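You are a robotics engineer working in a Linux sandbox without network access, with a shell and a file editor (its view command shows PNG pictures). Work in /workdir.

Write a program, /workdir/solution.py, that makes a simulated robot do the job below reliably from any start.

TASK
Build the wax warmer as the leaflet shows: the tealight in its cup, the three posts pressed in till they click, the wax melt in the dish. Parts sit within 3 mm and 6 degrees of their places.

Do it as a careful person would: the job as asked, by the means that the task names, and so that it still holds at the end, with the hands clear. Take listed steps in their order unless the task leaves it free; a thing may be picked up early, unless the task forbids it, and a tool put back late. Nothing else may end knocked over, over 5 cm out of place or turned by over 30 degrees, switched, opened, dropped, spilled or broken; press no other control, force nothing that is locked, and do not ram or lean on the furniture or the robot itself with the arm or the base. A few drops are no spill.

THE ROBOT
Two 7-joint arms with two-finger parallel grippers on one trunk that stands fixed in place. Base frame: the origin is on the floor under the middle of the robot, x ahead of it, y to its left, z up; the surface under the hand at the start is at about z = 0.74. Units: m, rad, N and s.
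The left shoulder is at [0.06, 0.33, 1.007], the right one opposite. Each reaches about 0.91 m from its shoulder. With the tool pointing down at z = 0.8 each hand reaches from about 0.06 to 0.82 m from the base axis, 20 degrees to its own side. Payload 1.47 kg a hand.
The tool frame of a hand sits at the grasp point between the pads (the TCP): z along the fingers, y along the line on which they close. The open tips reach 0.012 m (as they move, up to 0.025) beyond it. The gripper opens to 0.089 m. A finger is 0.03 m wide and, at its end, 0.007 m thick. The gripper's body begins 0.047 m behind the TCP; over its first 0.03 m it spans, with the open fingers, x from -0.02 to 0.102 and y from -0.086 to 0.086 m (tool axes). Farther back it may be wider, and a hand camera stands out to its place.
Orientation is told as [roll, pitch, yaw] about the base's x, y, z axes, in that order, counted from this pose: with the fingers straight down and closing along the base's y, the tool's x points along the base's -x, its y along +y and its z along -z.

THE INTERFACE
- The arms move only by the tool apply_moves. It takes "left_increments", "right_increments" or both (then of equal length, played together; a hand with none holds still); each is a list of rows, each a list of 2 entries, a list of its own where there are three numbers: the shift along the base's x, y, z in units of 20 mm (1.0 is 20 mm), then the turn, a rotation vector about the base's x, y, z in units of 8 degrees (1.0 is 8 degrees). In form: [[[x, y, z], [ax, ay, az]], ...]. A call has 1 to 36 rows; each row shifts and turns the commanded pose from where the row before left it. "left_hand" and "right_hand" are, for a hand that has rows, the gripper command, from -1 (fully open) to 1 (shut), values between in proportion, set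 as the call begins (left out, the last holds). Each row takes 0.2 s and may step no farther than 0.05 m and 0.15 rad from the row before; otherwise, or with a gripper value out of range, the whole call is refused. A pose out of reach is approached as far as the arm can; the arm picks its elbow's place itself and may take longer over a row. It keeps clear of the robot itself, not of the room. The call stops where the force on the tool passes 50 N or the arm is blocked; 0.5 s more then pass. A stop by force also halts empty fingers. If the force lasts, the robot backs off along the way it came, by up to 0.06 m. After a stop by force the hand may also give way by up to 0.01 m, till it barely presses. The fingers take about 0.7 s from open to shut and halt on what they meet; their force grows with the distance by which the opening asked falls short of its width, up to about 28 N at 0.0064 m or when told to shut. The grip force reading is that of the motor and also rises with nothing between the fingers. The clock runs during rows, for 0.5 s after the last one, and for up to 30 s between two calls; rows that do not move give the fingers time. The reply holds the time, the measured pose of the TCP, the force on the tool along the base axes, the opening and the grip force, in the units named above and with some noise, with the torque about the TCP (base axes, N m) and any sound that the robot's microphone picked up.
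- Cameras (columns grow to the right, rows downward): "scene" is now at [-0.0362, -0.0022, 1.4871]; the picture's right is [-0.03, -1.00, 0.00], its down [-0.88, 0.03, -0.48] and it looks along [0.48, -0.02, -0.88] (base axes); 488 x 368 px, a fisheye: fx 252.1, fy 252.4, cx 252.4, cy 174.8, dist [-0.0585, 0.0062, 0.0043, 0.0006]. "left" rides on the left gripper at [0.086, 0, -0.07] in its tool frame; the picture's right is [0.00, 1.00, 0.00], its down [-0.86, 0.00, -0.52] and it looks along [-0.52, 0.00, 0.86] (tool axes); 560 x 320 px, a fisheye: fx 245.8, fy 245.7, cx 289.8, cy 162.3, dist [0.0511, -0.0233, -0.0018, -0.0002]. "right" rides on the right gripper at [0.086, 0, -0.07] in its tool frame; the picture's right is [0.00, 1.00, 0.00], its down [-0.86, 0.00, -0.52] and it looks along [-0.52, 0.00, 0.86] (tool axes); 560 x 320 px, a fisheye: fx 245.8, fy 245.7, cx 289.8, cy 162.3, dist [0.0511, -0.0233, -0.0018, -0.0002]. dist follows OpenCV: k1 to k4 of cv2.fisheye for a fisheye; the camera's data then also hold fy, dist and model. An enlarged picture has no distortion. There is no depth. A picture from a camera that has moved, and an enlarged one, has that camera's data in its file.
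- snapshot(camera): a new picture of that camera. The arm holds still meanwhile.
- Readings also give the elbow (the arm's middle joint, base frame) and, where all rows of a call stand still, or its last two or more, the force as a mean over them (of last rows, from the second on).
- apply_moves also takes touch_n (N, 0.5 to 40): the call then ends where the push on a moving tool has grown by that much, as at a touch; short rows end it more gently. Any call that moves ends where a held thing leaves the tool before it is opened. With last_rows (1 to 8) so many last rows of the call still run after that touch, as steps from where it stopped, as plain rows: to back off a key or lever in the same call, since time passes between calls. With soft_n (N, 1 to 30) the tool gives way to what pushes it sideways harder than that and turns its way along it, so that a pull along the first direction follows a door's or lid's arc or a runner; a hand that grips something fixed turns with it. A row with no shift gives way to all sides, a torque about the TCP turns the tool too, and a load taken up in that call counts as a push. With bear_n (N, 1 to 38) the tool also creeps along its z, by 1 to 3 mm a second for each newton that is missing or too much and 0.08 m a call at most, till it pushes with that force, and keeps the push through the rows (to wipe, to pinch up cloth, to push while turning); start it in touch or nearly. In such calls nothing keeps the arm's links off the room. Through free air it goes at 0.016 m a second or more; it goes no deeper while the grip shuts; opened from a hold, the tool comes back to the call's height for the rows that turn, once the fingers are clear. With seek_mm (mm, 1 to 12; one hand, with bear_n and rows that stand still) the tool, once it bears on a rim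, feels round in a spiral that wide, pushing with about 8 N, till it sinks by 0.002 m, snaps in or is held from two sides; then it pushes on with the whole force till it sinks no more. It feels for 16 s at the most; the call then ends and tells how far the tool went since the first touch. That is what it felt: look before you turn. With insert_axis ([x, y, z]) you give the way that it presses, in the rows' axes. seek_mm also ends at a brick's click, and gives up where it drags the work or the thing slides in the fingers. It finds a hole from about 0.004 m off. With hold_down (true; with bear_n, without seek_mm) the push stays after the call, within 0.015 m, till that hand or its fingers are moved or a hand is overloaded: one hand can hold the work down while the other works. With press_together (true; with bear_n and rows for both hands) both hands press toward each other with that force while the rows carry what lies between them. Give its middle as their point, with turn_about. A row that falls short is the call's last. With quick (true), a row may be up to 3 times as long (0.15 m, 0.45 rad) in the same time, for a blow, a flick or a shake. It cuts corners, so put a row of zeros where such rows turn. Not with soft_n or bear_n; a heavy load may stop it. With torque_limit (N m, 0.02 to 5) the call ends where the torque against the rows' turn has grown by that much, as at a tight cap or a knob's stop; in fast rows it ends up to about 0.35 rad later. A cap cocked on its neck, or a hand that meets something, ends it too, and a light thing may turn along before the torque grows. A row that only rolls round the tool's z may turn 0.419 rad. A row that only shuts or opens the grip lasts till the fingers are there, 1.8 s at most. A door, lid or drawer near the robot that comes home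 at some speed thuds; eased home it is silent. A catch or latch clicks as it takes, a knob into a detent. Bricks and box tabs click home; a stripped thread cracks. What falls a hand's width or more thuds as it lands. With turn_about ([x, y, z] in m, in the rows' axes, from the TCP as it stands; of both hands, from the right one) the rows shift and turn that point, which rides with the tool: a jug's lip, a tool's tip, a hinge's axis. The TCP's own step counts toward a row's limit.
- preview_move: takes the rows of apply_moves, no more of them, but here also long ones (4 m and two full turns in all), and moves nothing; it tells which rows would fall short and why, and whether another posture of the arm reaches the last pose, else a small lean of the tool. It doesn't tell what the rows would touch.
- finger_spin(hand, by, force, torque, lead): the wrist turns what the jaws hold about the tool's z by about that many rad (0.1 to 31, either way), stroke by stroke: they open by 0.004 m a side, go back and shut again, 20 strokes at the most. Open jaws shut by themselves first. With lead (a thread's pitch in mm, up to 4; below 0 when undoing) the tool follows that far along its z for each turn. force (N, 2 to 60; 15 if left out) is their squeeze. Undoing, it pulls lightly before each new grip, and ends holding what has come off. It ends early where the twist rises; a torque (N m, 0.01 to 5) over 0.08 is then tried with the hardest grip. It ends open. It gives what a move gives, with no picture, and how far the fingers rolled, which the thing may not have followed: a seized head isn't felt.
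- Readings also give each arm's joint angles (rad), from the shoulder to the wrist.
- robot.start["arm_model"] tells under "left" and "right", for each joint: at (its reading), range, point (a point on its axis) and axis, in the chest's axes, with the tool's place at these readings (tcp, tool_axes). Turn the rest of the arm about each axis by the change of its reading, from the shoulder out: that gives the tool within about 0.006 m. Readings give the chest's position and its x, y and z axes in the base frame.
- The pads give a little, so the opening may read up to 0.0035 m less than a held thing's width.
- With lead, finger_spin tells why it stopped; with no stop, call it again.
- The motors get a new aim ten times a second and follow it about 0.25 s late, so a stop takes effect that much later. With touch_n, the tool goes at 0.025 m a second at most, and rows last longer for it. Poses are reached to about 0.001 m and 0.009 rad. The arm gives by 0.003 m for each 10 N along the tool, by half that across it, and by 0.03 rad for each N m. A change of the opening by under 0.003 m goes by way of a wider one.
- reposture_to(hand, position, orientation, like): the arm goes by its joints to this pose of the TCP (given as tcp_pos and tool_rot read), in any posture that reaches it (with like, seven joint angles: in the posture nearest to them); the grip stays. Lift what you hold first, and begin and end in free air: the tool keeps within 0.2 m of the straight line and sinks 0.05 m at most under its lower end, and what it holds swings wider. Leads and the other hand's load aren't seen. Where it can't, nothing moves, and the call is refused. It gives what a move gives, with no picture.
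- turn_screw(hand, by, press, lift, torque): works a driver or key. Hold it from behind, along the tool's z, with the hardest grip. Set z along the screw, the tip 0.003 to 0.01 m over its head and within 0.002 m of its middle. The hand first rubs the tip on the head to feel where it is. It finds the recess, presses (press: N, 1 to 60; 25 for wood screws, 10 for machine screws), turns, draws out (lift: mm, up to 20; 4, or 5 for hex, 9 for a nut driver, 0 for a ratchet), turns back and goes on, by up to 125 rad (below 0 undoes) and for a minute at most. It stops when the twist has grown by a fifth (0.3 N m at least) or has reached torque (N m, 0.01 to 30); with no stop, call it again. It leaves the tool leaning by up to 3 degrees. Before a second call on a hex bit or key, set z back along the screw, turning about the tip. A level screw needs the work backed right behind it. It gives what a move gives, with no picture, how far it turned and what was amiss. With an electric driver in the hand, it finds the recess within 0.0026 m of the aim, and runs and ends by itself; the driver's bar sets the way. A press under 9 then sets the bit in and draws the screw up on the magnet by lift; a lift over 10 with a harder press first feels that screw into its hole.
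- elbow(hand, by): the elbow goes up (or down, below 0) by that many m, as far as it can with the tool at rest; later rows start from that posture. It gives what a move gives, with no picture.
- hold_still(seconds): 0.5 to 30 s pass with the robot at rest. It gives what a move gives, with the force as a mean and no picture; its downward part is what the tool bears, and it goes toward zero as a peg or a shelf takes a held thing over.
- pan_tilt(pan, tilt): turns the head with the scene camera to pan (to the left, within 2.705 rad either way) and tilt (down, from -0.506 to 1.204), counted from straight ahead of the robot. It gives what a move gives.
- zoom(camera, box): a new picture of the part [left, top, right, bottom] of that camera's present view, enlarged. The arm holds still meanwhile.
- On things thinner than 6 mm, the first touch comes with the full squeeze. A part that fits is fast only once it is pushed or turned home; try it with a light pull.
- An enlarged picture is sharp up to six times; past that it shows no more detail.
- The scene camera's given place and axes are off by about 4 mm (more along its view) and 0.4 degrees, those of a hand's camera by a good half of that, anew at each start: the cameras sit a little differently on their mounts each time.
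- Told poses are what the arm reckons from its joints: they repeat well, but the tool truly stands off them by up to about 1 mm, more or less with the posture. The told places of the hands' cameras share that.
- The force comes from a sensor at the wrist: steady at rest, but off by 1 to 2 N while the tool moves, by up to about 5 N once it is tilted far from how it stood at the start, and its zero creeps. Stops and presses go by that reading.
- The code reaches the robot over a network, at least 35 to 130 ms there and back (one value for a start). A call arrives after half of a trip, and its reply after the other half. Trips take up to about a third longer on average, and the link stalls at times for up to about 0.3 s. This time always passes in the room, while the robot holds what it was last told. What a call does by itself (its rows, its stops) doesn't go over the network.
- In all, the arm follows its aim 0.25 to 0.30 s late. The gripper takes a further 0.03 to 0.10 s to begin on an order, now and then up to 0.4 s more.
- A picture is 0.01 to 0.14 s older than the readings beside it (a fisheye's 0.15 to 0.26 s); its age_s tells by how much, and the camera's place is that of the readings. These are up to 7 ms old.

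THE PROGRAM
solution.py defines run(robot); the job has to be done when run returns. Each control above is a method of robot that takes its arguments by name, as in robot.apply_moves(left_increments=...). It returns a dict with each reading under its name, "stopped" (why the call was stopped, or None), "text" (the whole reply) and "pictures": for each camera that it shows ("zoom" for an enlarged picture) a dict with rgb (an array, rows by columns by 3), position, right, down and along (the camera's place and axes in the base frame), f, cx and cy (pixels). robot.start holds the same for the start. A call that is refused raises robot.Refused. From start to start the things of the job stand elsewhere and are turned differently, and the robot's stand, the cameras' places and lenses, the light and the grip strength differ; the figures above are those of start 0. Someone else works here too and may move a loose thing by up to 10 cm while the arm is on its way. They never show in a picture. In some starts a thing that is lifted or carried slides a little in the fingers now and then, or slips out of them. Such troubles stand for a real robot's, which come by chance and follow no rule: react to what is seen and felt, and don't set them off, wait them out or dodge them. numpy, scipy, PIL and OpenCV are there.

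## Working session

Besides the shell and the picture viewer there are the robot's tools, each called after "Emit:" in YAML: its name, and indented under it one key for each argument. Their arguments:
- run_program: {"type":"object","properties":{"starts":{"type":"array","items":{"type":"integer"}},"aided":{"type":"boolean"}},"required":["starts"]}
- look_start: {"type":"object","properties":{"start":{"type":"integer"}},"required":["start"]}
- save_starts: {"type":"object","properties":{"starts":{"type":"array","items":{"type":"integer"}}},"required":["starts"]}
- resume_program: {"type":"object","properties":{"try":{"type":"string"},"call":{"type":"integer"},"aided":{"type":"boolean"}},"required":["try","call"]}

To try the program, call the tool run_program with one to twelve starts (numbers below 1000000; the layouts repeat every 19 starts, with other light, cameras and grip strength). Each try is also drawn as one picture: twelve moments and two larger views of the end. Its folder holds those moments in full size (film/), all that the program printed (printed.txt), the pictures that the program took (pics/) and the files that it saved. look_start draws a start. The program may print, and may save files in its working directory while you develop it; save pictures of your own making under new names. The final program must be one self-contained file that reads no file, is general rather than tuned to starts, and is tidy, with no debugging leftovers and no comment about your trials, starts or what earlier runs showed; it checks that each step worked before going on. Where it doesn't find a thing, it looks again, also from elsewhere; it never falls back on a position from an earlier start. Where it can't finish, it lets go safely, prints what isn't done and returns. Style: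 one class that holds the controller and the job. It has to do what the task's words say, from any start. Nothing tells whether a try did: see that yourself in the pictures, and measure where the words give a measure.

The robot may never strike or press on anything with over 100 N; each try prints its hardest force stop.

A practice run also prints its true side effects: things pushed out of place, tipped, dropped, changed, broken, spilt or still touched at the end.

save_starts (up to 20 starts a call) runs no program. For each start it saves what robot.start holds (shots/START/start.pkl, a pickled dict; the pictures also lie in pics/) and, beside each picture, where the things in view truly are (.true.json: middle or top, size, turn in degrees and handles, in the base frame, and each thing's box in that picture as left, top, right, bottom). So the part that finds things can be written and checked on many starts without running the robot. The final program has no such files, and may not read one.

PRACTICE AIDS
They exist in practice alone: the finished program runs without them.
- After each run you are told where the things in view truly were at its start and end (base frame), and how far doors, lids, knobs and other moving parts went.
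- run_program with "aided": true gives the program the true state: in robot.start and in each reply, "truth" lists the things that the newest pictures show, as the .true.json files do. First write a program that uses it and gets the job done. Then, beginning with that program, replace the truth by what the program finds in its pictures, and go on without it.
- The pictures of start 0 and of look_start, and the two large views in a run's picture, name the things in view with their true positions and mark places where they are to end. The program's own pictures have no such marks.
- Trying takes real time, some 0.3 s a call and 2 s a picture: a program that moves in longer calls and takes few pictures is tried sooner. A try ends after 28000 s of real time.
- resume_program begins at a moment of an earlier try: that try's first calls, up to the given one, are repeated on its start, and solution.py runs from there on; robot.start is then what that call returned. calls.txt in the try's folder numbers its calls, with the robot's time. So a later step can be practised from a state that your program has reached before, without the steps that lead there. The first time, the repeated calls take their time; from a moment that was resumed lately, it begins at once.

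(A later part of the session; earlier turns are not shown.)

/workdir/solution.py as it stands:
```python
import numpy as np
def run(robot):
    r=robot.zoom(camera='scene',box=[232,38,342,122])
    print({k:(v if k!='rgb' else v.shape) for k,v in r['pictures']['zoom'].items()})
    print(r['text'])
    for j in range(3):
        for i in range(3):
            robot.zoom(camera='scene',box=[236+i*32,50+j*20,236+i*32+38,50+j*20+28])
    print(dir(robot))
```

```bash
cd /workdir; ls -R runs/003_start1; cat runs/003_start1/calls.txt; cat > mont.py <<'E'
import sys
from PIL import Image, ImageDraw
def mont(files,out,cols=3,scale=1.0):
    ims=[Image.open(f).convert('RGB') for f in files]
    ims=[i.resize((int(i.width*scale),int(i.height*scale)),Image.LANCZOS) for i in ims]
    w=max(i.width for i in ims);h=max(i.height for i in ims)
    W=Image.new('RGB',(w*cols,h*((len(ims)+cols-1)//cols)))
    for k,i in enumerate(ims):
        ImageDraw.Draw(i).text((2,2),files[k].replace('runs/','').replace('pics/',''),fill=(255,0,255))
        W.paste(i,((k%cols)*w,(k//cols)*h))
    W.save(out)
if __name__=='__main__':
    mont(sys.argv[4:],sys.argv[1],int(sys.argv[2]),float(sys.argv[3]))
E
python mont.py pics/m.png 3 1 $(ls runs/003_start1/pics/*zoom*.png | tail -9)
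```

```text
runs/003_start1:
calls.txt
film
film.png
pics
printed.txt
solution.py

runs/003_start1/film:
00_0s.png
01_0s.png
02_0s.png
03_0s.png
04_0s.png
05_0s.png
06_1s.png
07_1s.png
08_1s.png
09_1s.png
10_1s.png
11_1s.png

runs/003_start1/pics:
000_left.json
000_left.png
000_right.json
000_right.png
000_scene.json
000_scene.png
001_zoom.json
001_zoom.png
002_zoom.json
002_zoom.png
003_zoom.json
003_zoom.png
004_zoom.json
004_zoom.png
005_zoom.json
005_zoom.png
006_zoom.json
006_zoom.png
007_zoom.json
007_zoom.png
008_zoom.json
008_zoom.png
009_zoom.json
009_zoom.png
010_zoom.json
010_zoom.png
1 0.1 s zoom
2 0.2 s zoom
3 0.2 s zoom
4 0.3 s zoom
5 0.4 s zoom
6 0.5 s zoom
7 0.6 s zoom
8 0.7 s zoom
9 0.8 s zoom
10 0.9 s zoom
```

View /workdir/pics/m.png

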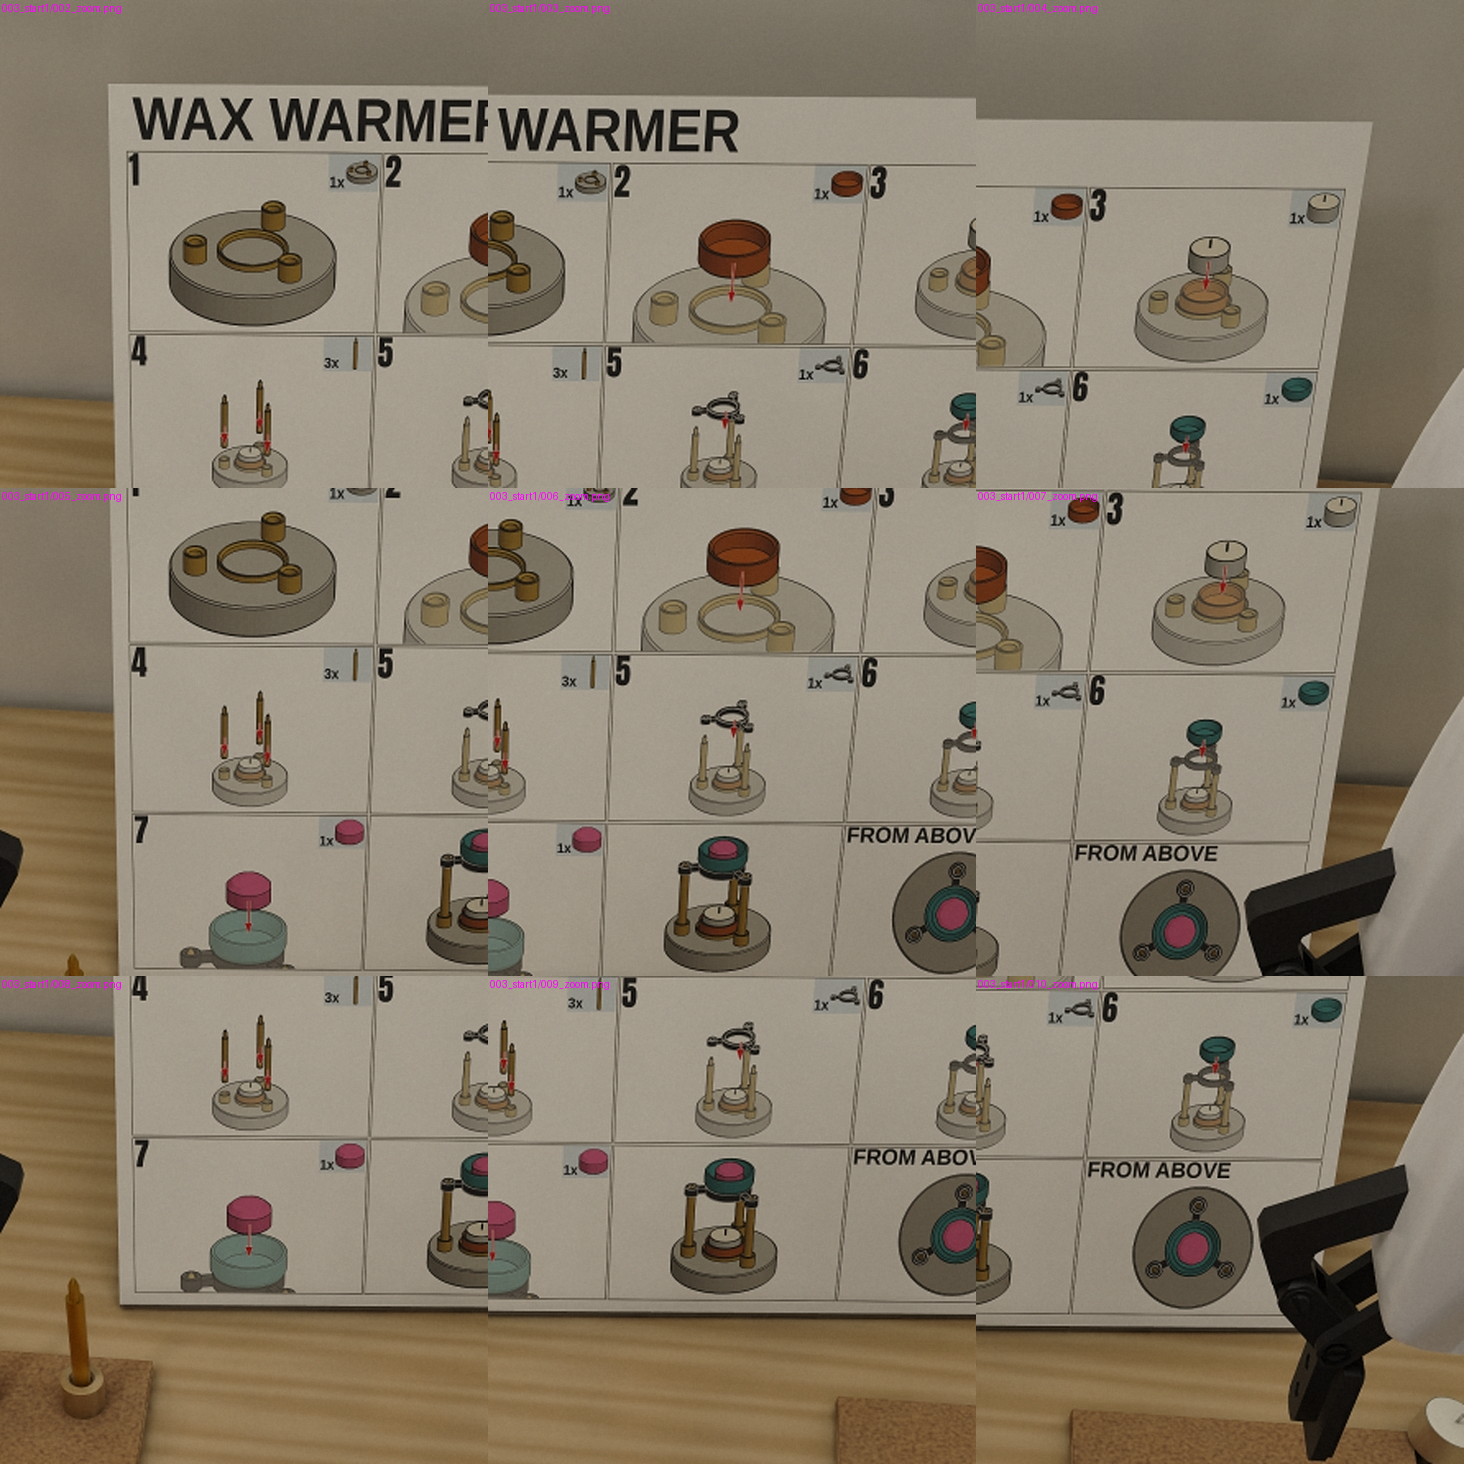

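View /workdir/runs/003_start1/film.png

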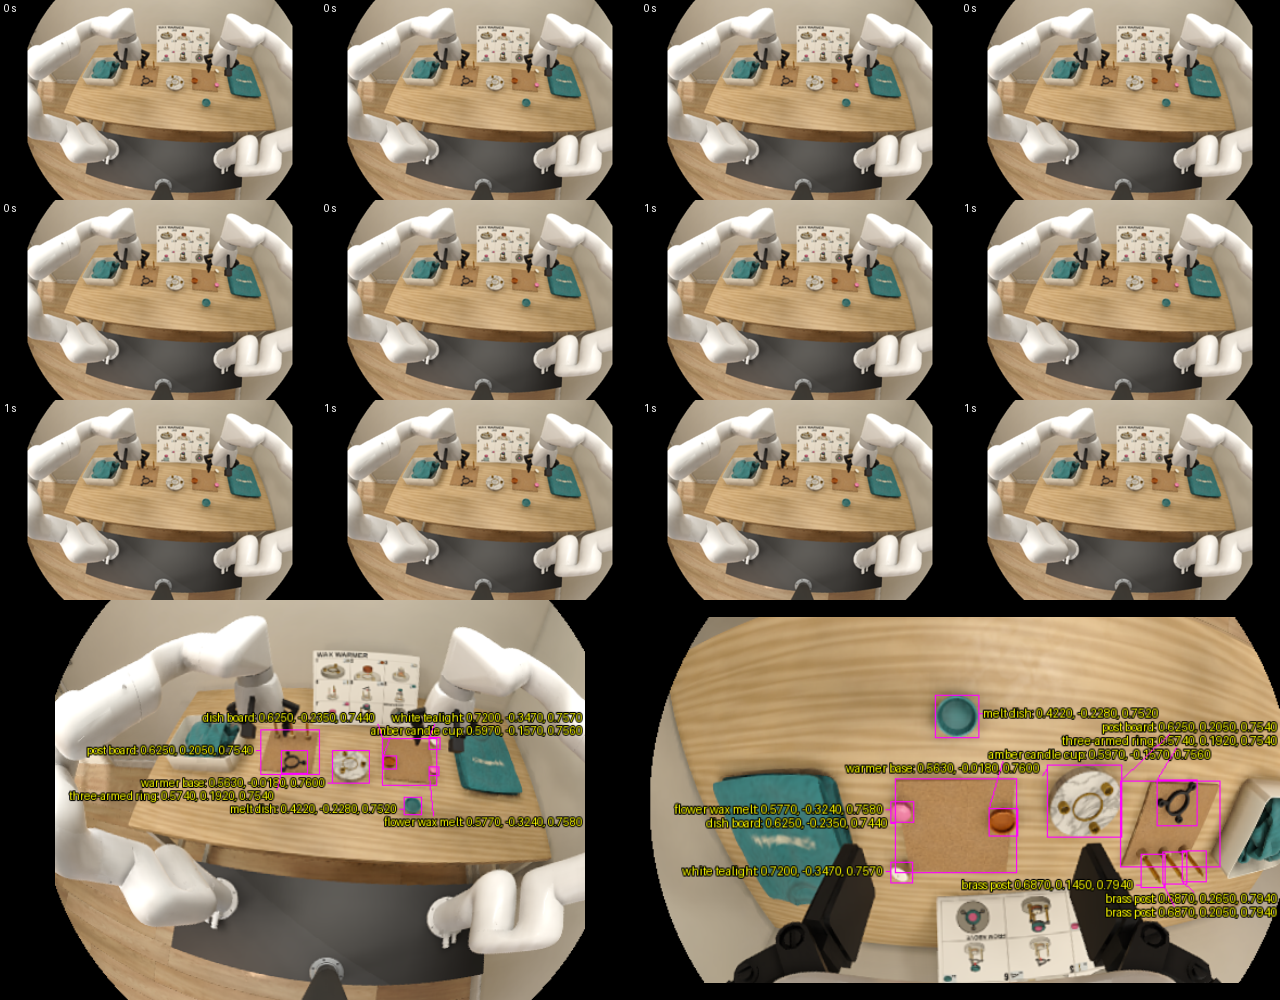

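```bash
cd /workdir; cat > lib0.py <<'E'
import numpy as np, cv2, pickle, time
from scipy.spatial.transform import Rotation as Rot
R0=np.diag([-1.,1,-1])
def ori(yaw=0,pitch=0,roll=0): return Rot.from_euler('xyz',[roll,pitch,yaw]).as_matrix()@R0
def project(c,P):
    P=np.atleast_2d(P)-c['position']
    x,y,z=P@c['right'],P@c['down'],P@c['along']
    if c.get('model')=='fisheye':
        r=np.hypot(x,y)+1e-12; t=np.arctan2(r,z); k=c['dist']
        td=t*(1+k[0]*t**2+k[1]*t**4+k[2]*t**6+k[3]*t**8)
        return np.stack([c['f']*td*x/r+c['cx'],c['fy']*td*y/r+c['cy']],-1)
    return np.stack([c['f']*x/z+c['cx'],c.get('fy',c['f'])*y/z+c['cy']],-1)
class X:
    def __init__(s,robot):
        s.r=robot; s.s=dict(robot.start); s.T={}
        s.note(robot.start)
    def note(s,r):
        s.s.update({k:v for k,v in r.items() if k not in('pictures',)})
        if r.get('truth'):
            tt=r['truth']; tt=tt['things'] if isinstance(tt,dict) else tt
            N={}
            for t in tt: N.setdefault(t['name'],[]).append(t)
            s.T.update(N)
        return r
    def pose(s,h):
        return np.array(s.s[h+'_tcp_pos']),Rot.from_euler('xyz',s.s[h+'_tool_rot']).as_matrix()@R0
    def go(s,h,p=None,R=None,grip=None,step=0.04,rstep=0.14,tail=0,**kw):
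        p0,Ra=s.pose(h)
        d=np.zeros(3) if p is None else np.array(p)-p0
        w=np.zeros(3) if R is None else Rot.from_matrix(R@Ra.T).as_rotvec()
        n=int(max(1,np.ceil(np.linalg.norm(d)/step),np.ceil(np.linalg.norm(w)/rstep)))
        rows=[[list(d/n/0.02),list(np.degrees(w/n)/8)]]*n+[[[0,0,0],[0,0,0]]]*tail
        for i in range(0,len(rows),36):
            a={h+'_increments':rows[i:i+36]}
            if grip is not None: a[h+'_hand']=grip
            r=s.note(s.r.apply_moves(**a,**kw))
            if r['stopped']: print('STOP',r['stopped']); break
        return r
    def zoom(s,cam,c,P,half):
        u=project(c,P)[0]
        r=s.r.zoom(camera=cam,box=[float(u[0]-half),float(u[1]-half),float(u[0]+half),float(u[1]+half)])
        return s.note(r)['pictures']['zoom']
    def snap(s,cam):
        return s.note(s.r.snapshot(camera=cam))['pictures'][cam]
E
cat lib0.py > solution.py; cat >> solution.py <<'E'
def run(robot):
    x=X(robot)
    print(robot.start['truth'])
    first=True
    for h,name in [('right','melt dish'),('right','flower wax melt'),('right','white tealight'),('right','amber candle cup'),('right','warmer base'),('left','three-armed ring'),('left','brass post')]:
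        t=x.T[name][0]; P=np.array(t['centre'])
        if name=='warmer base': x.go('left',[0.42,0.35,1.0])
        if name=='three-armed ring': x.go('right',[0.42,-0.3,1.0])
        t0=time.time()
        tgt=[P[0]-(0.05 if 'post' in name else 0.03),P[1],0.87 if 'post' in name else 0.83]
        r=x.go(h,tgt,ori())
        print(name,tgt,x.pose(h)[0],x.s[h+'_tool_rot'],list(r.get('pictures',{})),time.time()-t0)
        if first: print(r['text']); print(list(r.keys()))
        c=x.snap(h)
        half=max(t['size'])*0.65/np.linalg.norm(P-c['position'])*246
        z=x.zoom(h,c,P,half)
        print({k:(v if k!='rgb' else v.shape) for k,v in z.items()},x.s['text'],time.time()-t0)
        first=False
    r=x.go('left',grip=1,tail=5); print(r['text'])
    c=x.snap('left')
    x.zoom('left',c,x.pose('left')[0],45)
    print(robot.preview_move(right_increments=[[[23.6,5,-12],[0,0,0]]]))
E
```

```text
(no output)
```

Emit:
run_program:
  starts: [1]
  aided: true

```text
start 1: the program ran to its end; ended at 22 s after 27 calls; force stops 0; side effects: none; picture: runs/004_start1/film.png
truly, at the start (base frame, m): warmer base middle [0.563, -0.018, 0.76], turned 57.0 degrees; amber candle cup middle [0.597, -0.157, 0.756], turned -135.0 degrees; white tealight middle [0.72, -0.347, 0.757], turned 46.0 degrees; three-armed ring middle [0.574, 0.192, 0.754], turned -61.0 degrees; melt dish middle [0.422, -0.228, 0.752], turned -124.0 degrees; flower wax melt middle [0.577, -0.324, 0.758], turned -24.0 degrees; brass post middle [0.687, 0.265, 0.794], turned 90.0 degrees; brass post middle [0.687, 0.205, 0.794], turned 90.0 degrees; brass post middle [0.687, 0.145, 0.794], turned 90.0 degrees; post board middle [0.625, 0.205, 0.754], turned -90.0 degrees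; dish board middle [0.625, -0.235, 0.744], turned -90.0 degrees
truly, at the end (base frame, m): warmer base middle [0.563, -0.018, 0.76], turned 57.0 degrees; amber candle cup middle [0.597, -0.157, 0.756], turned -135.0 degrees; white tealight middle [0.72, -0.347, 0.757], turned 46.0 degrees; three-armed ring middle [0.574, 0.192, 0.754], turned -61.0 degrees; melt dish middle [0.422, -0.228, 0.752], turned -124.0 degrees; flower wax melt middle [0.577, -0.324, 0.758], turned -24.0 degrees; brass post middle [0.687, 0.265, 0.794], turned 90.0 degrees; brass post middle [0.687, 0.205, 0.794], turned 90.0 degrees; brass post middle [0.687, 0.145, 0.794], turned 90.0 degrees; post board middle [0.625, 0.205, 0.754], turned -90.0 degrees; teal t-shirt middle [0.623, 0.534, 0.79], its own corners (two of the hem, then the upper outer ends) [[0.722, 0.491, 0.746], [0.69, 0.51, 0.745], [0.72, 0.574, 0.775], [0.72, 0.559, 0.748]], the middle of its top edge [0.564, 0.556, 0.822], 12% lying open; washing basket middle [0.62, 0.54, 0.782], turned -90.0 degrees; dish board middle [0.625, -0.235, 0.744], turned -90.0 degrees; wax warmer leaflet middle [0.886, -0.065, 0.873], turned -85.0 degrees; folded teal t-shirt middle [0.679, -0.579, 0.769], turned -89.0 degrees
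int 1 at its end (1 is at the shoulder); short by 0.136 m and 0.0 rad; no clear posture reaches the last pose from here)', 'truth': [{'name': 'warmer base', 'centre': [0.563, -0.018, 0.76], 'size': [0.126, 0.126, 0.04], 'yaw': 57.0, 'tilt': 0, 'foot_top_z': [0.74, 0.78]}, {'name': 'amber candle cup', 'centre': [0.597, -0.157, 0.756], 'size': [0.046, 0.046, 0.015], 'yaw': -135.0, 'tilt': 0, 'foot_top_z': [0.749, 0.764]}, {'name': 'white tealight', 'centre': [0.72, -0.347, 0.757], 'size': [0.038, 0.038, 0.025], 'yaw': 46.0, 'tilt': 16, 'foot_top_z': [0.738, 0.776]}, {'name': 'three-armed ring', 'centre': [0.574, 0.192, 0.754], 'size': [0.092, 0.082, 0.01], 'yaw': -61.0, 'tilt': 0, 'foot_top_z': [0.749, 0.759]}, {'name': 'melt dish', 'centre': [0.422, -0.228, 0.752], 'size': [0.058, 0.058, 0.024], 'yaw': -124.0, 'tilt': 0, 'foot_top_z': [0.74, 0.764]}, {'name': 'flower wax melt', 'centre': [0.577, -0.324, 0.758], 'size': [0.034, 0.034, 0.018], 'yaw': -24.0, 'tilt': 0, 'foot_top_z': [0.749, 0.767]}, {'name': 'brass post', 'centre': [0.687, 0.265, 0.794], 'size': [0.01, 0.01, 0.091], 'yaw': 90.0, 'tilt': 0, 'foot_top_z': [0.749, 0.84]}, {'name': 'brass post', 'centre': [0.687, 0.205, 0.794], 'size': [0.01, 0.01, 0.091], 'yaw': 90.0, 'tilt': 0, 'foot_top_z': [0.749, 0.84]}, {'name': 'brass post', 'centre': [0.687, 0.145, 0.794], 'size': [0.01, 0.01, 0.091], 'yaw': 90.0, 'tilt': 0, 'foot_top_z': [0.749, 0.84]}, {'name': 'post board', 'centre': [0.625, 0.205, 0.754], 'size': [0.19, 0.2, 0.029], 'yaw': -90.0, 'tilt': 0, 'foot_top_z': [0.74, 0.769]}, {'name': 'teal t-shirt', 'centre': [0.623, 0.534, 0.79], 'corners': [[0.536, 0.448, 0.811], [0.718, 0.432, 0.759], [0.704, 0.629, 0.748], [0.578, 0.652, 0.754]], 'top_z': 0.885, 'own_corners': [[0.722, 0.491, 0.746], [0.69, 0.51, 0.745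], [0.72, 0.574, 0.775], [0.72, 0.559, 0.748]], 'lies_open': 0.12, 'neck': [0.564, 0.556, 0.822]}, {'name': 'washing basket', 'centre': [0.62, 0.54, 0.782], 'size': [0.3, 0.23, 0.085], 'yaw': -90.0, 'tilt': 0, 'foot_top_z': [0.74, 0.825]}, {'name': 'dish board', 'centre': [0.625, -0.235, 0.744], 'size': [0.19, 0.2, 0.009], 'yaw': -90.0, 'tilt': 0, 'foot_top_z': [0.74, 0.749]}, {'name': 'wax warmer leaflet', 'centre': [0.886, -0.065, 0.873], 'size': [0.42, 0.193, 0.265], 'yaw': -85.0, 'tilt': 0, 'foot_top_z': [0.74, 1.005]}, {'name': 'folded teal t-shirt', 'centre': [0.679, -0.579, 0.769], 'size': [0.286, 0.372, 0.02], 'yaw': -89.0, 'tilt': 0, 'foot_top_z': [0.76, 0.779]}], 'pictures': {}}
```

```bash
cd /workdir; tail -n +2 runs/004_start1/printed.txt | cut -c1-600; ls runs/004_start1/pics/*.png | xargs -n1 basename | tr '\n' ' '; python mont.py pics/m.png 3 1 $(ls runs/004_start1/pics/*zoom*.png)
```

```text
melt dish [np.float64(0.392), np.float64(-0.228), 0.83] [ 0.3916 -0.228   0.8301] [0.0, 0.0, 0.0] [] 1.436405897140503
time: 2.0
left_tcp_pos: [0.4209, 0.1927, 1.0514]
left_tool_rot: [0.0, -0.001, 0.0]
left_contact_force: [0.3, -0.1, 0.2]
left_ft_torque: [0.02, 0.03, -0.01]
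left_grip_width: 0.0887
left_grip_force: 0.1
left_joint angles: [0.674, -0.33, -0.264, 2.119, -0.087, 1.34, -2.698]
left_elbow: [0.032, 0.37, 1.3011]
right_tcp_pos: [0.3916, -0.228, 0.8301]
right_tool_rot: [0.0, 0.0, 0.0]
right_contact_force: [0.0, 0.0, -0.1]
right_ft_torque: [-0.01, 0.0, 0.0]
right_grip_width: 0.0887
right_grip_force: 0.1
right_joint angles: [1.438, -0.393, -1.183, 2.635, -0.553, 0.742, -2.429]
right_elbow: [0.0959, -0.4299, 1.285]
right joints allow a turn about the tool's z of: [5.76, -1.047]
chest position: [0.0001, 0.0001, 1.007]
chest axes: [[1.0, 0.0, 0.0], [0.0, 1.0, 0.0], [0.0, 0.0, 1.0]]
head pan, tilt: [0.087, 0.977]
['stopped', 'text', 'time', 'left_tcp_pos', 'left_tool_rot', 'left_contact_force', 'left_ft_torque', 'left_grip_width', 'left_grip_force', 'left_joint angles', 'left_elbow', 'right_tcp_pos', 'right_tool_rot', 'right_contact_force', 'right_ft_torque', 'right_grip_width', 'right_grip_force', 'right_joint angles', 'right_elbow', "right joints allow a turn about the tool's z of", 'chest position', 'chest axes', 'head pan, tilt', 'truth', 'pictures']
{'position': array([ 0.3058, -0.2281,  0.8998]), 'right': array([ 1.1e-03,  1.0e+00, -2.0e-04]), 'down': array([ 8.563e-01, -8.000e-04,  5.165e-01]), 'along': array([ 5.165e-01, -7.000e-04, -8.563e-01]), 'f': 1336.2, 'cx': 277.4, 'cy': 104.6, 'age_s': 0.165, 'rgb': (560, 560, 3)} 5.44 times; it has an f, cx and cy of its own 2.9964189529418945
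flower wax melt [np.float64(0.5469999999999999), np.float64(-0.324), 0.83] [ 0.5478 -0.3239  0.8298] [0.002, 0.002, 0.0] [] 1.0987489223480225
{'position': array([ 0.461 , -0.3244,  0.8993]), 'right': array([7.e-04, 1.e+00, 9.e-04]), 'down': array([ 0.8568, -0.001 ,  0.5156]), 'along': array([ 5.156e-01,  5.000e-04, -8.568e-01]), 'f': 2089.0, 'cx': 279.8, 'cy': -29.8, 'age_s': 0.174, 'rgb': (560, 560, 3)} 8.50 times; it has an f, cx and cy of its own 2.621879816055298
white tealight [np.float64(0.69), np.float64(-0.347), 0.83] [ 0.689  -0.3471  0.8292] [0.002, 0.003, 0.0] [] 1.1403510570526123
{'position': array([ 0.6034, -0.347 ,  0.8995]), 'right': array([5.e-04, 1.e+00, 3.e-04]), 'down': array([ 8.570e-01, -6.000e-04,  5.153e-01]), 'along': array([ 5.153e-01, -1.000e-04, -8.570e-01]), 'f': 2022.9, 'cx': 281.9, 'cy': -24.1, 'age_s': 0.169, 'rgb': (560, 560, 3)} 8.23 times; it has an f, cx and cy of its own 2.9176533222198486
amber candle cup [np.float64(0.567), np.float64(-0.157), 0.83] [ 0.5686 -0.1574  0.8303] [-0.002, -0.003, 0.0] [] 1.5597264766693115
{'position': array([ 0.4824, -0.1574,  0.8998]), 'right': array([ 0.0014,  1.    , -0.0021]), 'down': array([ 8.548e-01, -1.000e-04,  5.190e-01]), 'along': array([ 0.519 , -0.0026, -0.8548]), 'f': 1666.1, 'cx': 271.2, 'cy': 59.5, 'age_s': 0.187, 'rgb': (560, 560, 3)} 6.78 times; it has an f, cx and cy of its own 3.0500552654266357
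warmer base [np.float64(0.5329999999999999), np.float64(-0.018), 0.83] [ 0.532  -0.0181  0.8297] [-0.003, -0.003, 0.0] [] 0.817976713180542
{'position': array([ 0.4459, -0.0184,  0.8988]), 'right': array([ 8.0e-04,  1.0e+00, -2.2e-03]), 'down': array([8.548e-01, 5.000e-04, 5.190e-01]), 'along': array([ 0.519 , -0.0023, -0.8548]), 'f': 513.2, 'cx': 277.3, 'cy': 174.3, 'age_s': 0.174, 'rgb': (560, 560, 3)} 2.09 times; it has an f, cx and cy of its own 2.714806079864502
three-armed ring [np.float64(0.5439999999999999), np.float64(0.192), 0.83] [0.544  0.1928 0.8295] [0.001, 0.002, 0.002] [] 1.0892219543457031
{'position': array([0.4583, 0.193 , 0.8998]), 'right': array([3.e-04, 1.e+00, 6.e-04]), 'down': array([ 8.567e-01, -6.000e-04,  5.158e-01]), 'along': array([ 5.158e-01,  4.000e-04, -8.567e-01]), 'f': 792.3, 'cx': 285.8, 'cy': 163.4, 'age_s': 0.185, 'rgb': (560, 560, 3)} 3.22 times; it has an f, cx and cy of its own 2.8667702674865723
brass post [np.float64(0.637), np.float64(0.265), 0.87] [0.6371 0.2633 0.87  ] [0.0, 0.0, -0.002] [] 0.8382694721221924
{'position': array([0.5519, 0.2654, 0.9404]), 'right': array([-3.e-04,  1.e+00,  6.e-04]), 'down': array([ 8.561e-01, -1.000e-04,  5.169e-01]), 'along': array([ 5.169e-01,  7.000e-04, -8.561e-01]), 'f': 847.3, 'cx': 281.6, 'cy': 84.6, 'age_s': 0.204, 'rgb': (560, 560, 3)} 3.45 times; it has an f, cx and cy of its own 2.2070775032043457
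time: 21.3
left_tcp_pos: [0.6369, 0.2642, 0.8702]
left_tool_rot: [0.0, -0.001, 0.0]
left_contact_force: [0.1, -0.2, 0.0]
left_mean force: [0.14, -0.16, 0.02]
left_ft_torque: [0.03, 0.02, -0.01]
left_grip_width: 0.0
left_grip_force: 22.6
left_joint angles: [0.19, 0.464, -0.091, 1.705, 0.049, 0.972, -3.06]
left_elbow: [0.236, 0.3009, 1.245]
right_tcp_pos: [0.4203, -0.2992, 0.9999]
right_tool_rot: [-0.002, -0.003, 0.0]
right_contact_force: [-0.1, -0.2, 0.0]
right_mean force: [-0.05, -0.15, -0.01]
right_ft_torque: [0.03, -0.02, 0.0]
right_grip_width: 0.0887
right_grip_force: 0.1
right_joint angles: [1.29, -0.757, -0.932, 2.288, -0.599, 1.4, -2.512]
right_elbow: [0.0511, -0.5131, 1.241]
left joints allow a turn about the tool's z of: [0.0, -6.283]
chest position: [0.0001, 0.0001, 1.007]
chest axes: [[1.0, 0.0, 0.0], [0.0, 1.0, 0.0], [0.0, 0.0, 1.0]]
head pan, tilt: [0.087, 0.977]
{'stopped': None, 'text': 'right hand would fall short: row 1 (row 1: joint 1 at its end (1 is at the shoulder); short by 0.136 m and 0.0 rad; no clear posture reaches the last pose from here)', 'right hand would fall short': 'row 1 (row 1: joint 1 at its end (1 is at the shoulder); short by 0.136 m and 0.0 rad; no clear posture reaches the last pose from here)', 'truth': [{'name': 'warmer base', 'centre': [0.563, -0.018, 0.76], 'size': [0.126, 0.126, 0.04], 'yaw': 57.0, 'tilt': 0, 'foot_top_z': [0.74, 0.78]}, {'name': 'amber candle cup', 'centre': [0.597, -0.157, 0.756], 'size': [0.046, 0.046
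000_left.png 000_right.png 000_scene.png 002_right.png 003_zoom.png 005_right.png 006_zoom.png 009_right.png 010_zoom.png 012_right.png 013_zoom.png 017_right.png 018_zoom.png 022_left.png 023_zoom.png 025_left.png 026_zoom.png 028_left.png 029_zoom.png 
```

View /workdir/pics/m.png

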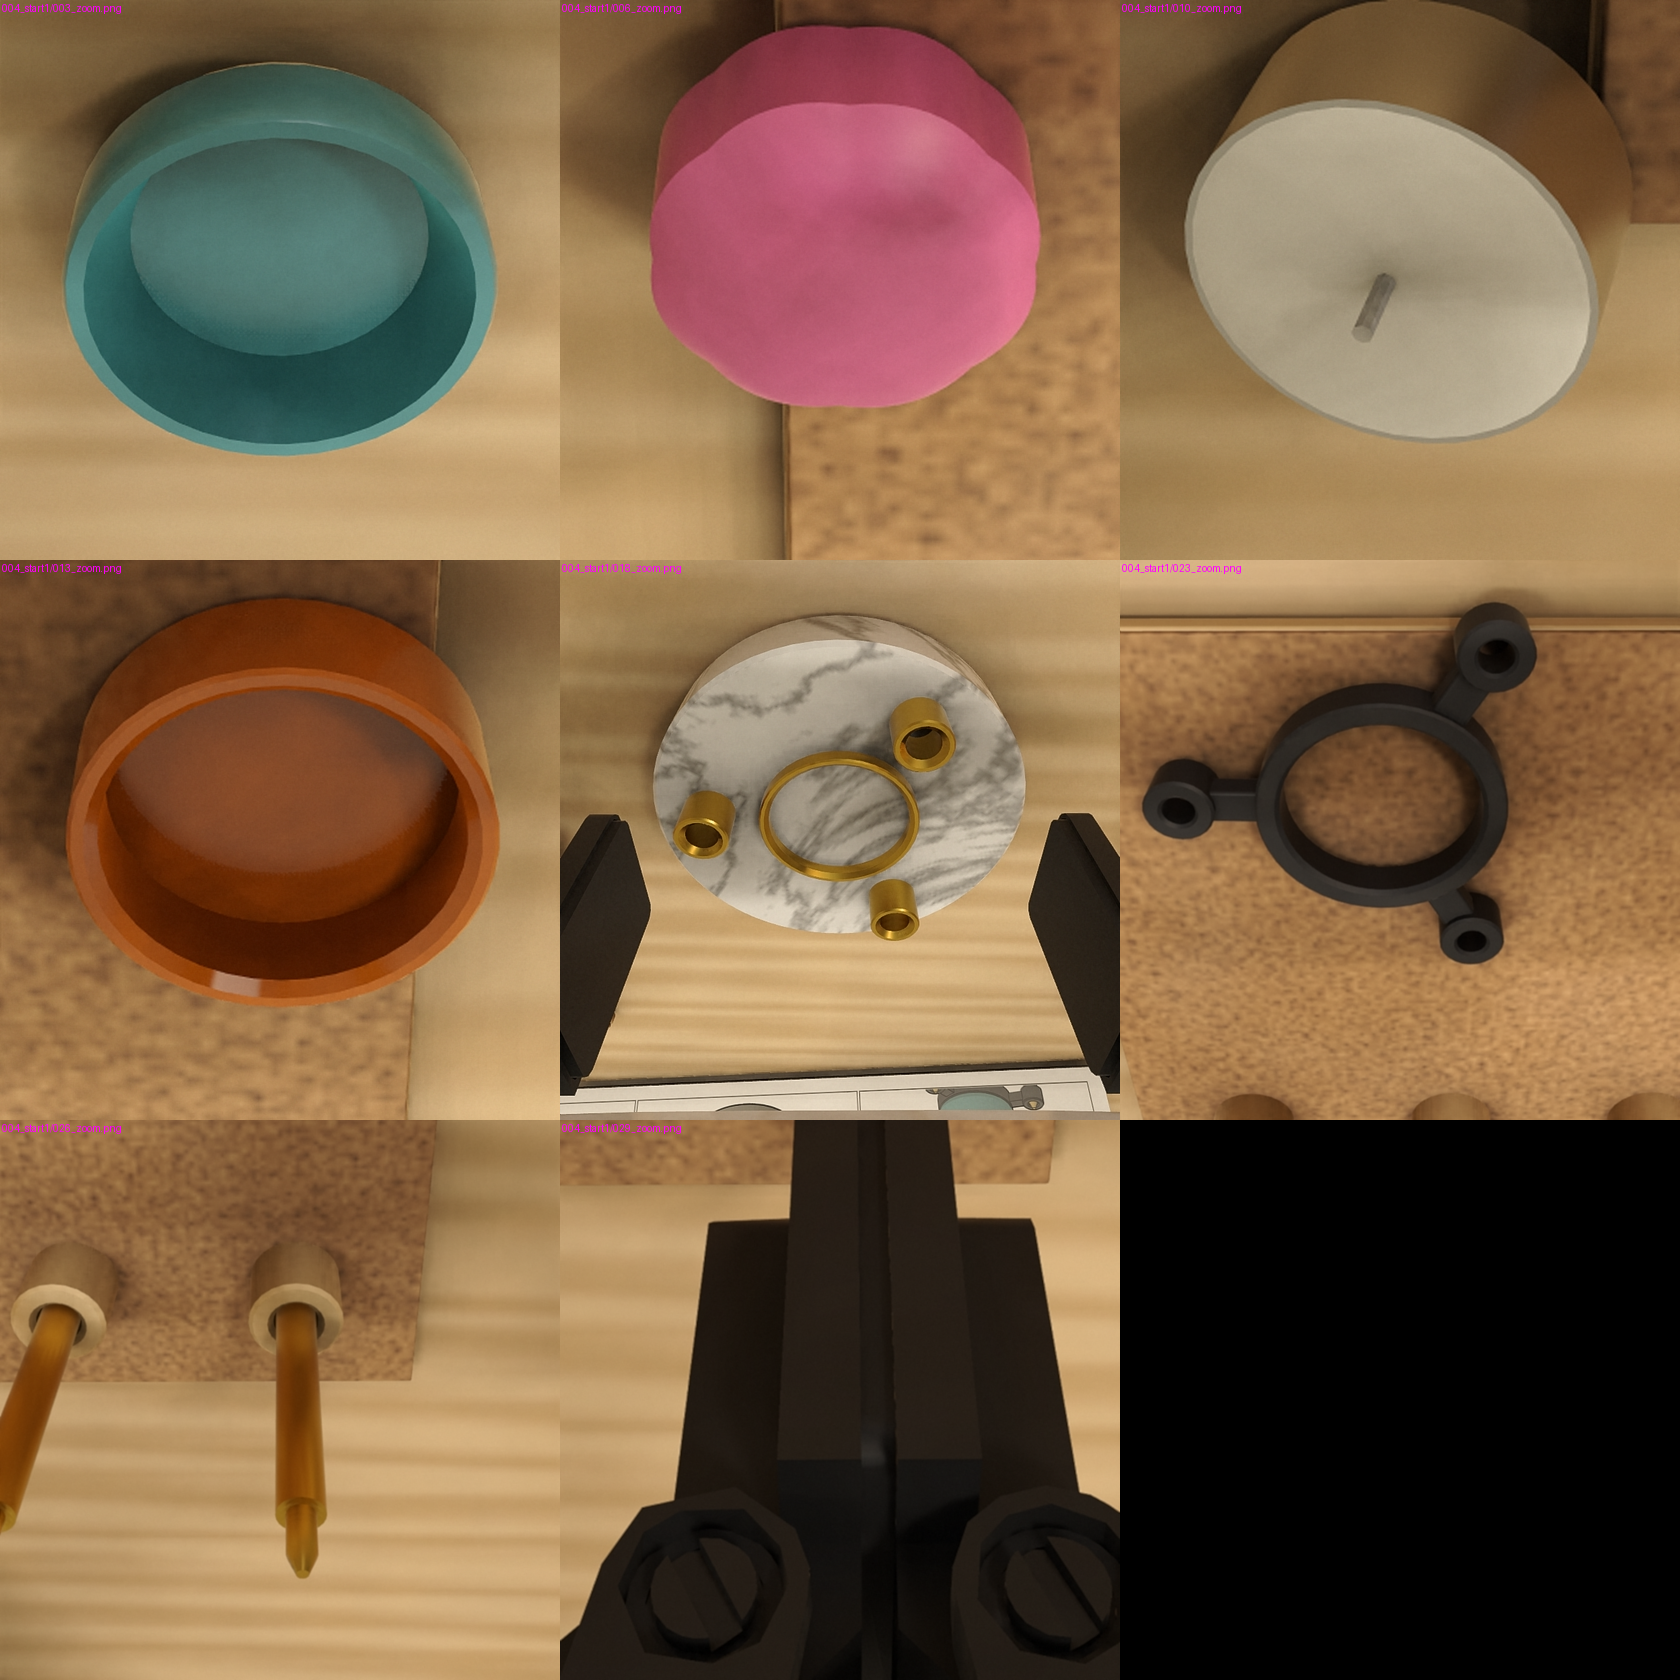

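```bash
cd /workdir; cat >> lib0.py <<'E'
def hl(psi,th):
    psi,th=np.radians([psi,th])
    z=np.array([np.sin(th)*np.cos(psi),np.sin(th)*np.sin(psi),-np.cos(th)])
    x=np.array([np.cos(th)*np.cos(psi),np.cos(th)*np.sin(psi),np.sin(th)])
    return np.stack([x,np.cross(z,x),z],1)
CP=np.array([0.086,0,-0.07]); CA=np.array([-0.5175,0,0.8557])
def cam_now(x,h):
    p,R=x.pose(h); c=dict(x.r.start['pictures'][h])
    c.update(position=p+R@CP,right=R[:,1],along=R@CA,down=np.cross(R@CA,R[:,1])); return c
def view(x,h,P,psi,th,d,size):
    R=hl(psi,th); p=np.array(P)-R@(CP+CA*d)
    x.go(h,p,R,tail=3)
    print(h,psi,th,np.round(x.pose(h)[0]-p,4),x.s[h+'_joint angles'])
    return x.zoom(h,cam_now(x,h),P,size/d*246)
E
cat lib0.py > solution.py; cat >> solution.py <<'E'
def run(robot):
    x=X(robot)
    # left camera looks at right fingers
    x.go('right',[0.45,-0.1,0.95],hl(90,0)); x.go('right',[0.45,-0.1,0.95],hl(0,0),grip=0.0,tail=4)
    x.go('left',[0.45,0.2,1.0],hl(-90,0))
    P=x.pose('right')[0]; print(P,x.s['right_grip_width'])
    x.go('left',[0.45,0.2,1.0],hl(-90,60))
    R=hl(-90,95)
    x.go('left',np.array([0.45,0.1,0.945])-R@CP,R,tail=3)
    out=[]
    def shot():
        z=x.zoom('left',cam_now(x,'left'),P,70); out.append((z,x.pose('right'),x.s['right_grip_width'])); print(x.s['right_grip_width'])
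    shot()
    z=x.zoom('left',cam_now(x,'left'),P+[0,0,0.02],150); out.append((z,x.pose('right'),x.s['right_grip_width']))
    x.go('right',P-[0,0,0.07],tail=2)
    z=x.zoom('left',cam_now(x,'left'),P,150); out.append((z,x.pose('right'),x.s['right_grip_width']))
    x.go('right',P-[0,0,0.07],hl(-90,0),tail=3)
    z=x.zoom('left',cam_now(x,'left'),P,150); out.append((z,x.pose('right'),x.s['right_grip_width']))
    x.go('right',P,hl(-90,0),tail=3); shot()
    x.go('right',grip=-1,tail=5); shot()
    pickle.dump(out,open('fing.pkl','wb'))
E
```

```text
(no output)
```

Emit:
run_program:
  starts: [1]

```text
start 1: the program crashed; ended at 15 s after 6 calls; force stops 0; side effects: none; picture: runs/005_start1/film.png
truly, at the start (base frame, m): warmer base middle [0.563, -0.018, 0.76], turned 57.0 degrees; amber candle cup middle [0.597, -0.157, 0.756], turned -135.0 degrees; white tealight middle [0.72, -0.347, 0.757], turned 46.0 degrees; three-armed ring middle [0.574, 0.192, 0.754], turned -61.0 degrees; melt dish middle [0.422, -0.228, 0.752], turned -124.0 degrees; flower wax melt middle [0.577, -0.324, 0.758], turned -24.0 degrees; brass post middle [0.687, 0.265, 0.794], turned 90.0 degrees; brass post middle [0.687, 0.205, 0.794], turned 90.0 degrees; brass post middle [0.687, 0.145, 0.794], turned 90.0 degrees; post board middle [0.625, 0.205, 0.754], turned -90.0 degrees; dish board middle [0.625, -0.235, 0.744], turned -90.0 degrees
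truly, at the end (base frame, m): warmer base middle [0.563, -0.018, 0.76], turned 57.0 degrees; amber candle cup middle [0.597, -0.157, 0.756], turned -135.0 degrees; white tealight middle [0.72, -0.347, 0.757], turned 46.0 degrees; three-armed ring middle [0.574, 0.192, 0.754], turned -61.0 degrees; melt dish middle [0.422, -0.228, 0.752], turned -124.0 degrees; flower wax melt middle [0.577, -0.324, 0.758], turned -24.0 degrees; brass post middle [0.687, 0.265, 0.794], turned 90.0 degrees; brass post middle [0.687, 0.205, 0.794], turned 90.0 degrees; brass post middle [0.687, 0.145, 0.794], turned 90.0 degrees; post board middle [0.625, 0.205, 0.754], turned -90.0 degrees; dish board middle [0.625, -0.235, 0.744], turned -90.0 degrees; wax warmer leaflet middle [0.886, -0.065, 0.873], turned -85.0 degrees
[ 0.4502 -0.1002  0.9506] 0.0441
Traceback (most recent call last):
  File "solution.py", line 71, in run
    shot()
    ~~~~^^
  File "solution.py", line 70, in shot
    z=x.zoom('left',cam_now(x,'left'),P,70); out.append((z,x.pose('right'),x.s['right_grip_width'])); print(x.s['right_grip_width'])
  File "solution.py", line 41, in zoom
    r=s.r.zoom(camera=cam,box=[float(u[0]-half),float(u[1]-half),float(u[0]+half),float(u[1]+half)])
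Refused: -28.574574627069566 is not a number from 0 to 320
```

```bash
cd /workdir; python - <<'E'
s=open('lib0.py').read()
s=s.replace("        r=s.r.zoom(camera=cam","        H,W=c['rgb'].shape[:2]; half=min(half,H/2-1); u=np.clip(u,half,[W-half,H-half])\n        r=s.r.zoom(camera=cam")
open('lib0.py','w').write(s)
t=open('solution.py').read(); t=t[t.index('def run('):].replace('hl(-90,95)','hl(-90,110)')
open('solution.py','w').write(s+t)
E
```

```text
(no output)
```

Emit:
run_program:
  starts: [1]
  aided: true

```text
start 1: the program ran to its end; ended at 25 s after 15 calls; force stops 0; side effects: none; picture: runs/006_start1/film.png
truly, at the start (base frame, m): warmer base middle [0.563, -0.018, 0.76], turned 57.0 degrees; amber candle cup middle [0.597, -0.157, 0.756], turned -135.0 degrees; white tealight middle [0.72, -0.347, 0.757], turned 46.0 degrees; three-armed ring middle [0.574, 0.192, 0.754], turned -61.0 degrees; melt dish middle [0.422, -0.228, 0.752], turned -124.0 degrees; flower wax melt middle [0.577, -0.324, 0.758], turned -24.0 degrees; brass post middle [0.687, 0.265, 0.794], turned 90.0 degrees; brass post middle [0.687, 0.205, 0.794], turned 90.0 degrees; brass post middle [0.687, 0.145, 0.794], turned 90.0 degrees; post board middle [0.625, 0.205, 0.754], turned -90.0 degrees; dish board middle [0.625, -0.235, 0.744], turned -90.0 degrees
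truly, at the end (base frame, m): warmer base middle [0.563, -0.018, 0.76], turned 57.0 degrees; amber candle cup middle [0.597, -0.157, 0.756], turned -135.0 degrees; white tealight middle [0.72, -0.347, 0.757], turned 46.0 degrees; three-armed ring middle [0.574, 0.192, 0.754], turned -61.0 degrees; melt dish middle [0.422, -0.228, 0.752], turned -124.0 degrees; flower wax melt middle [0.577, -0.324, 0.758], turned -24.0 degrees; brass post middle [0.687, 0.265, 0.794], turned 90.0 degrees; brass post middle [0.687, 0.205, 0.794], turned 90.0 degrees; brass post middle [0.687, 0.145, 0.794], turned 90.0 degrees; dish board middle [0.625, -0.235, 0.744], turned -90.0 degrees; post board middle [0.625, 0.205, 0.754], turned -90.0 degrees; wax warmer leaflet middle [0.886, -0.065, 0.873], turned -85.0 degrees
[ 0.4501 -0.1     0.9496] 0.0441
0.0441
0.0441
0.0887
```

```bash
cd /workdir; cat > fing.py <<'E'
from lib0 import *
out=pickle.load(open('runs/006_start1/fing.pkl','rb'))
ims=[]
for k,(z,(p,R),w) in enumerate(out):
    # rectify on a tool plane
    cam=R.T@(z['position']-p); print(np.round(cam,4),w)
    half=0.04 if k in(0,4) else 0.06 if k==5 else 0.13
    zc=0 if k not in (2,3) else -0.08
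    N=560
    a=np.linspace(-half,half,N); A,B=np.meshgrid(a,a+zc)
    if k<3:
        off=np.sign(cam[1])*(w/2+(0.003 if k==0 else -w/2)); Q=np.stack([A,A*0+off,B],-1)
    else:
        off=np.sign(cam[0])*0.015; Q=np.stack([A*0+off,A,B],-1)
    u=project(z,Q.reshape(-1,3)@R.T+p).reshape(N,N,2).astype(np.float32)
    im=cv2.remap(z['rgb'],u[...,0],u[...,1],cv2.INTER_LINEAR)
    im=(255*(im/255.)**0.6).astype(np.uint8)
    st=0.01 if half<0.1 else 0.02
    for g in np.arange(-0.3,0.3,st):
        i=int(round((g+half)/(2*half)*(N-1))); j=int(round((g-zc+half)/(2*half)*(N-1)))
        if 0<=i<N: im[::3,i]=(0,255,0); cv2.putText(im,f'{g*1000:.0f}',(i,12),0,0.4,(255,0,0))
        if 0<=j<N: im[j,::3]=(0,255,0); cv2.putText(im,f'{g*1000:.0f}',(0,j),0,0.4,(255,0,0))
    ims.append(im)
cv2.imwrite('pics/m.png',np.vstack([np.hstack(ims[:3]),np.hstack(ims[3:])])[...,::-1])
E
python fing.py
```

```text
[ 0.0004 -0.2009  0.0063] 0.0441
[ 0.0004 -0.2009  0.0063] 0.0441
[ 1.000e-04 -2.017e-01 -6.380e-02] 0.0441
[-0.2014  0.0017 -0.0644] 0.0441
[-0.2015  0.0009  0.0056] 0.0441
[-0.2016  0.0009  0.0056] 0.0887
```

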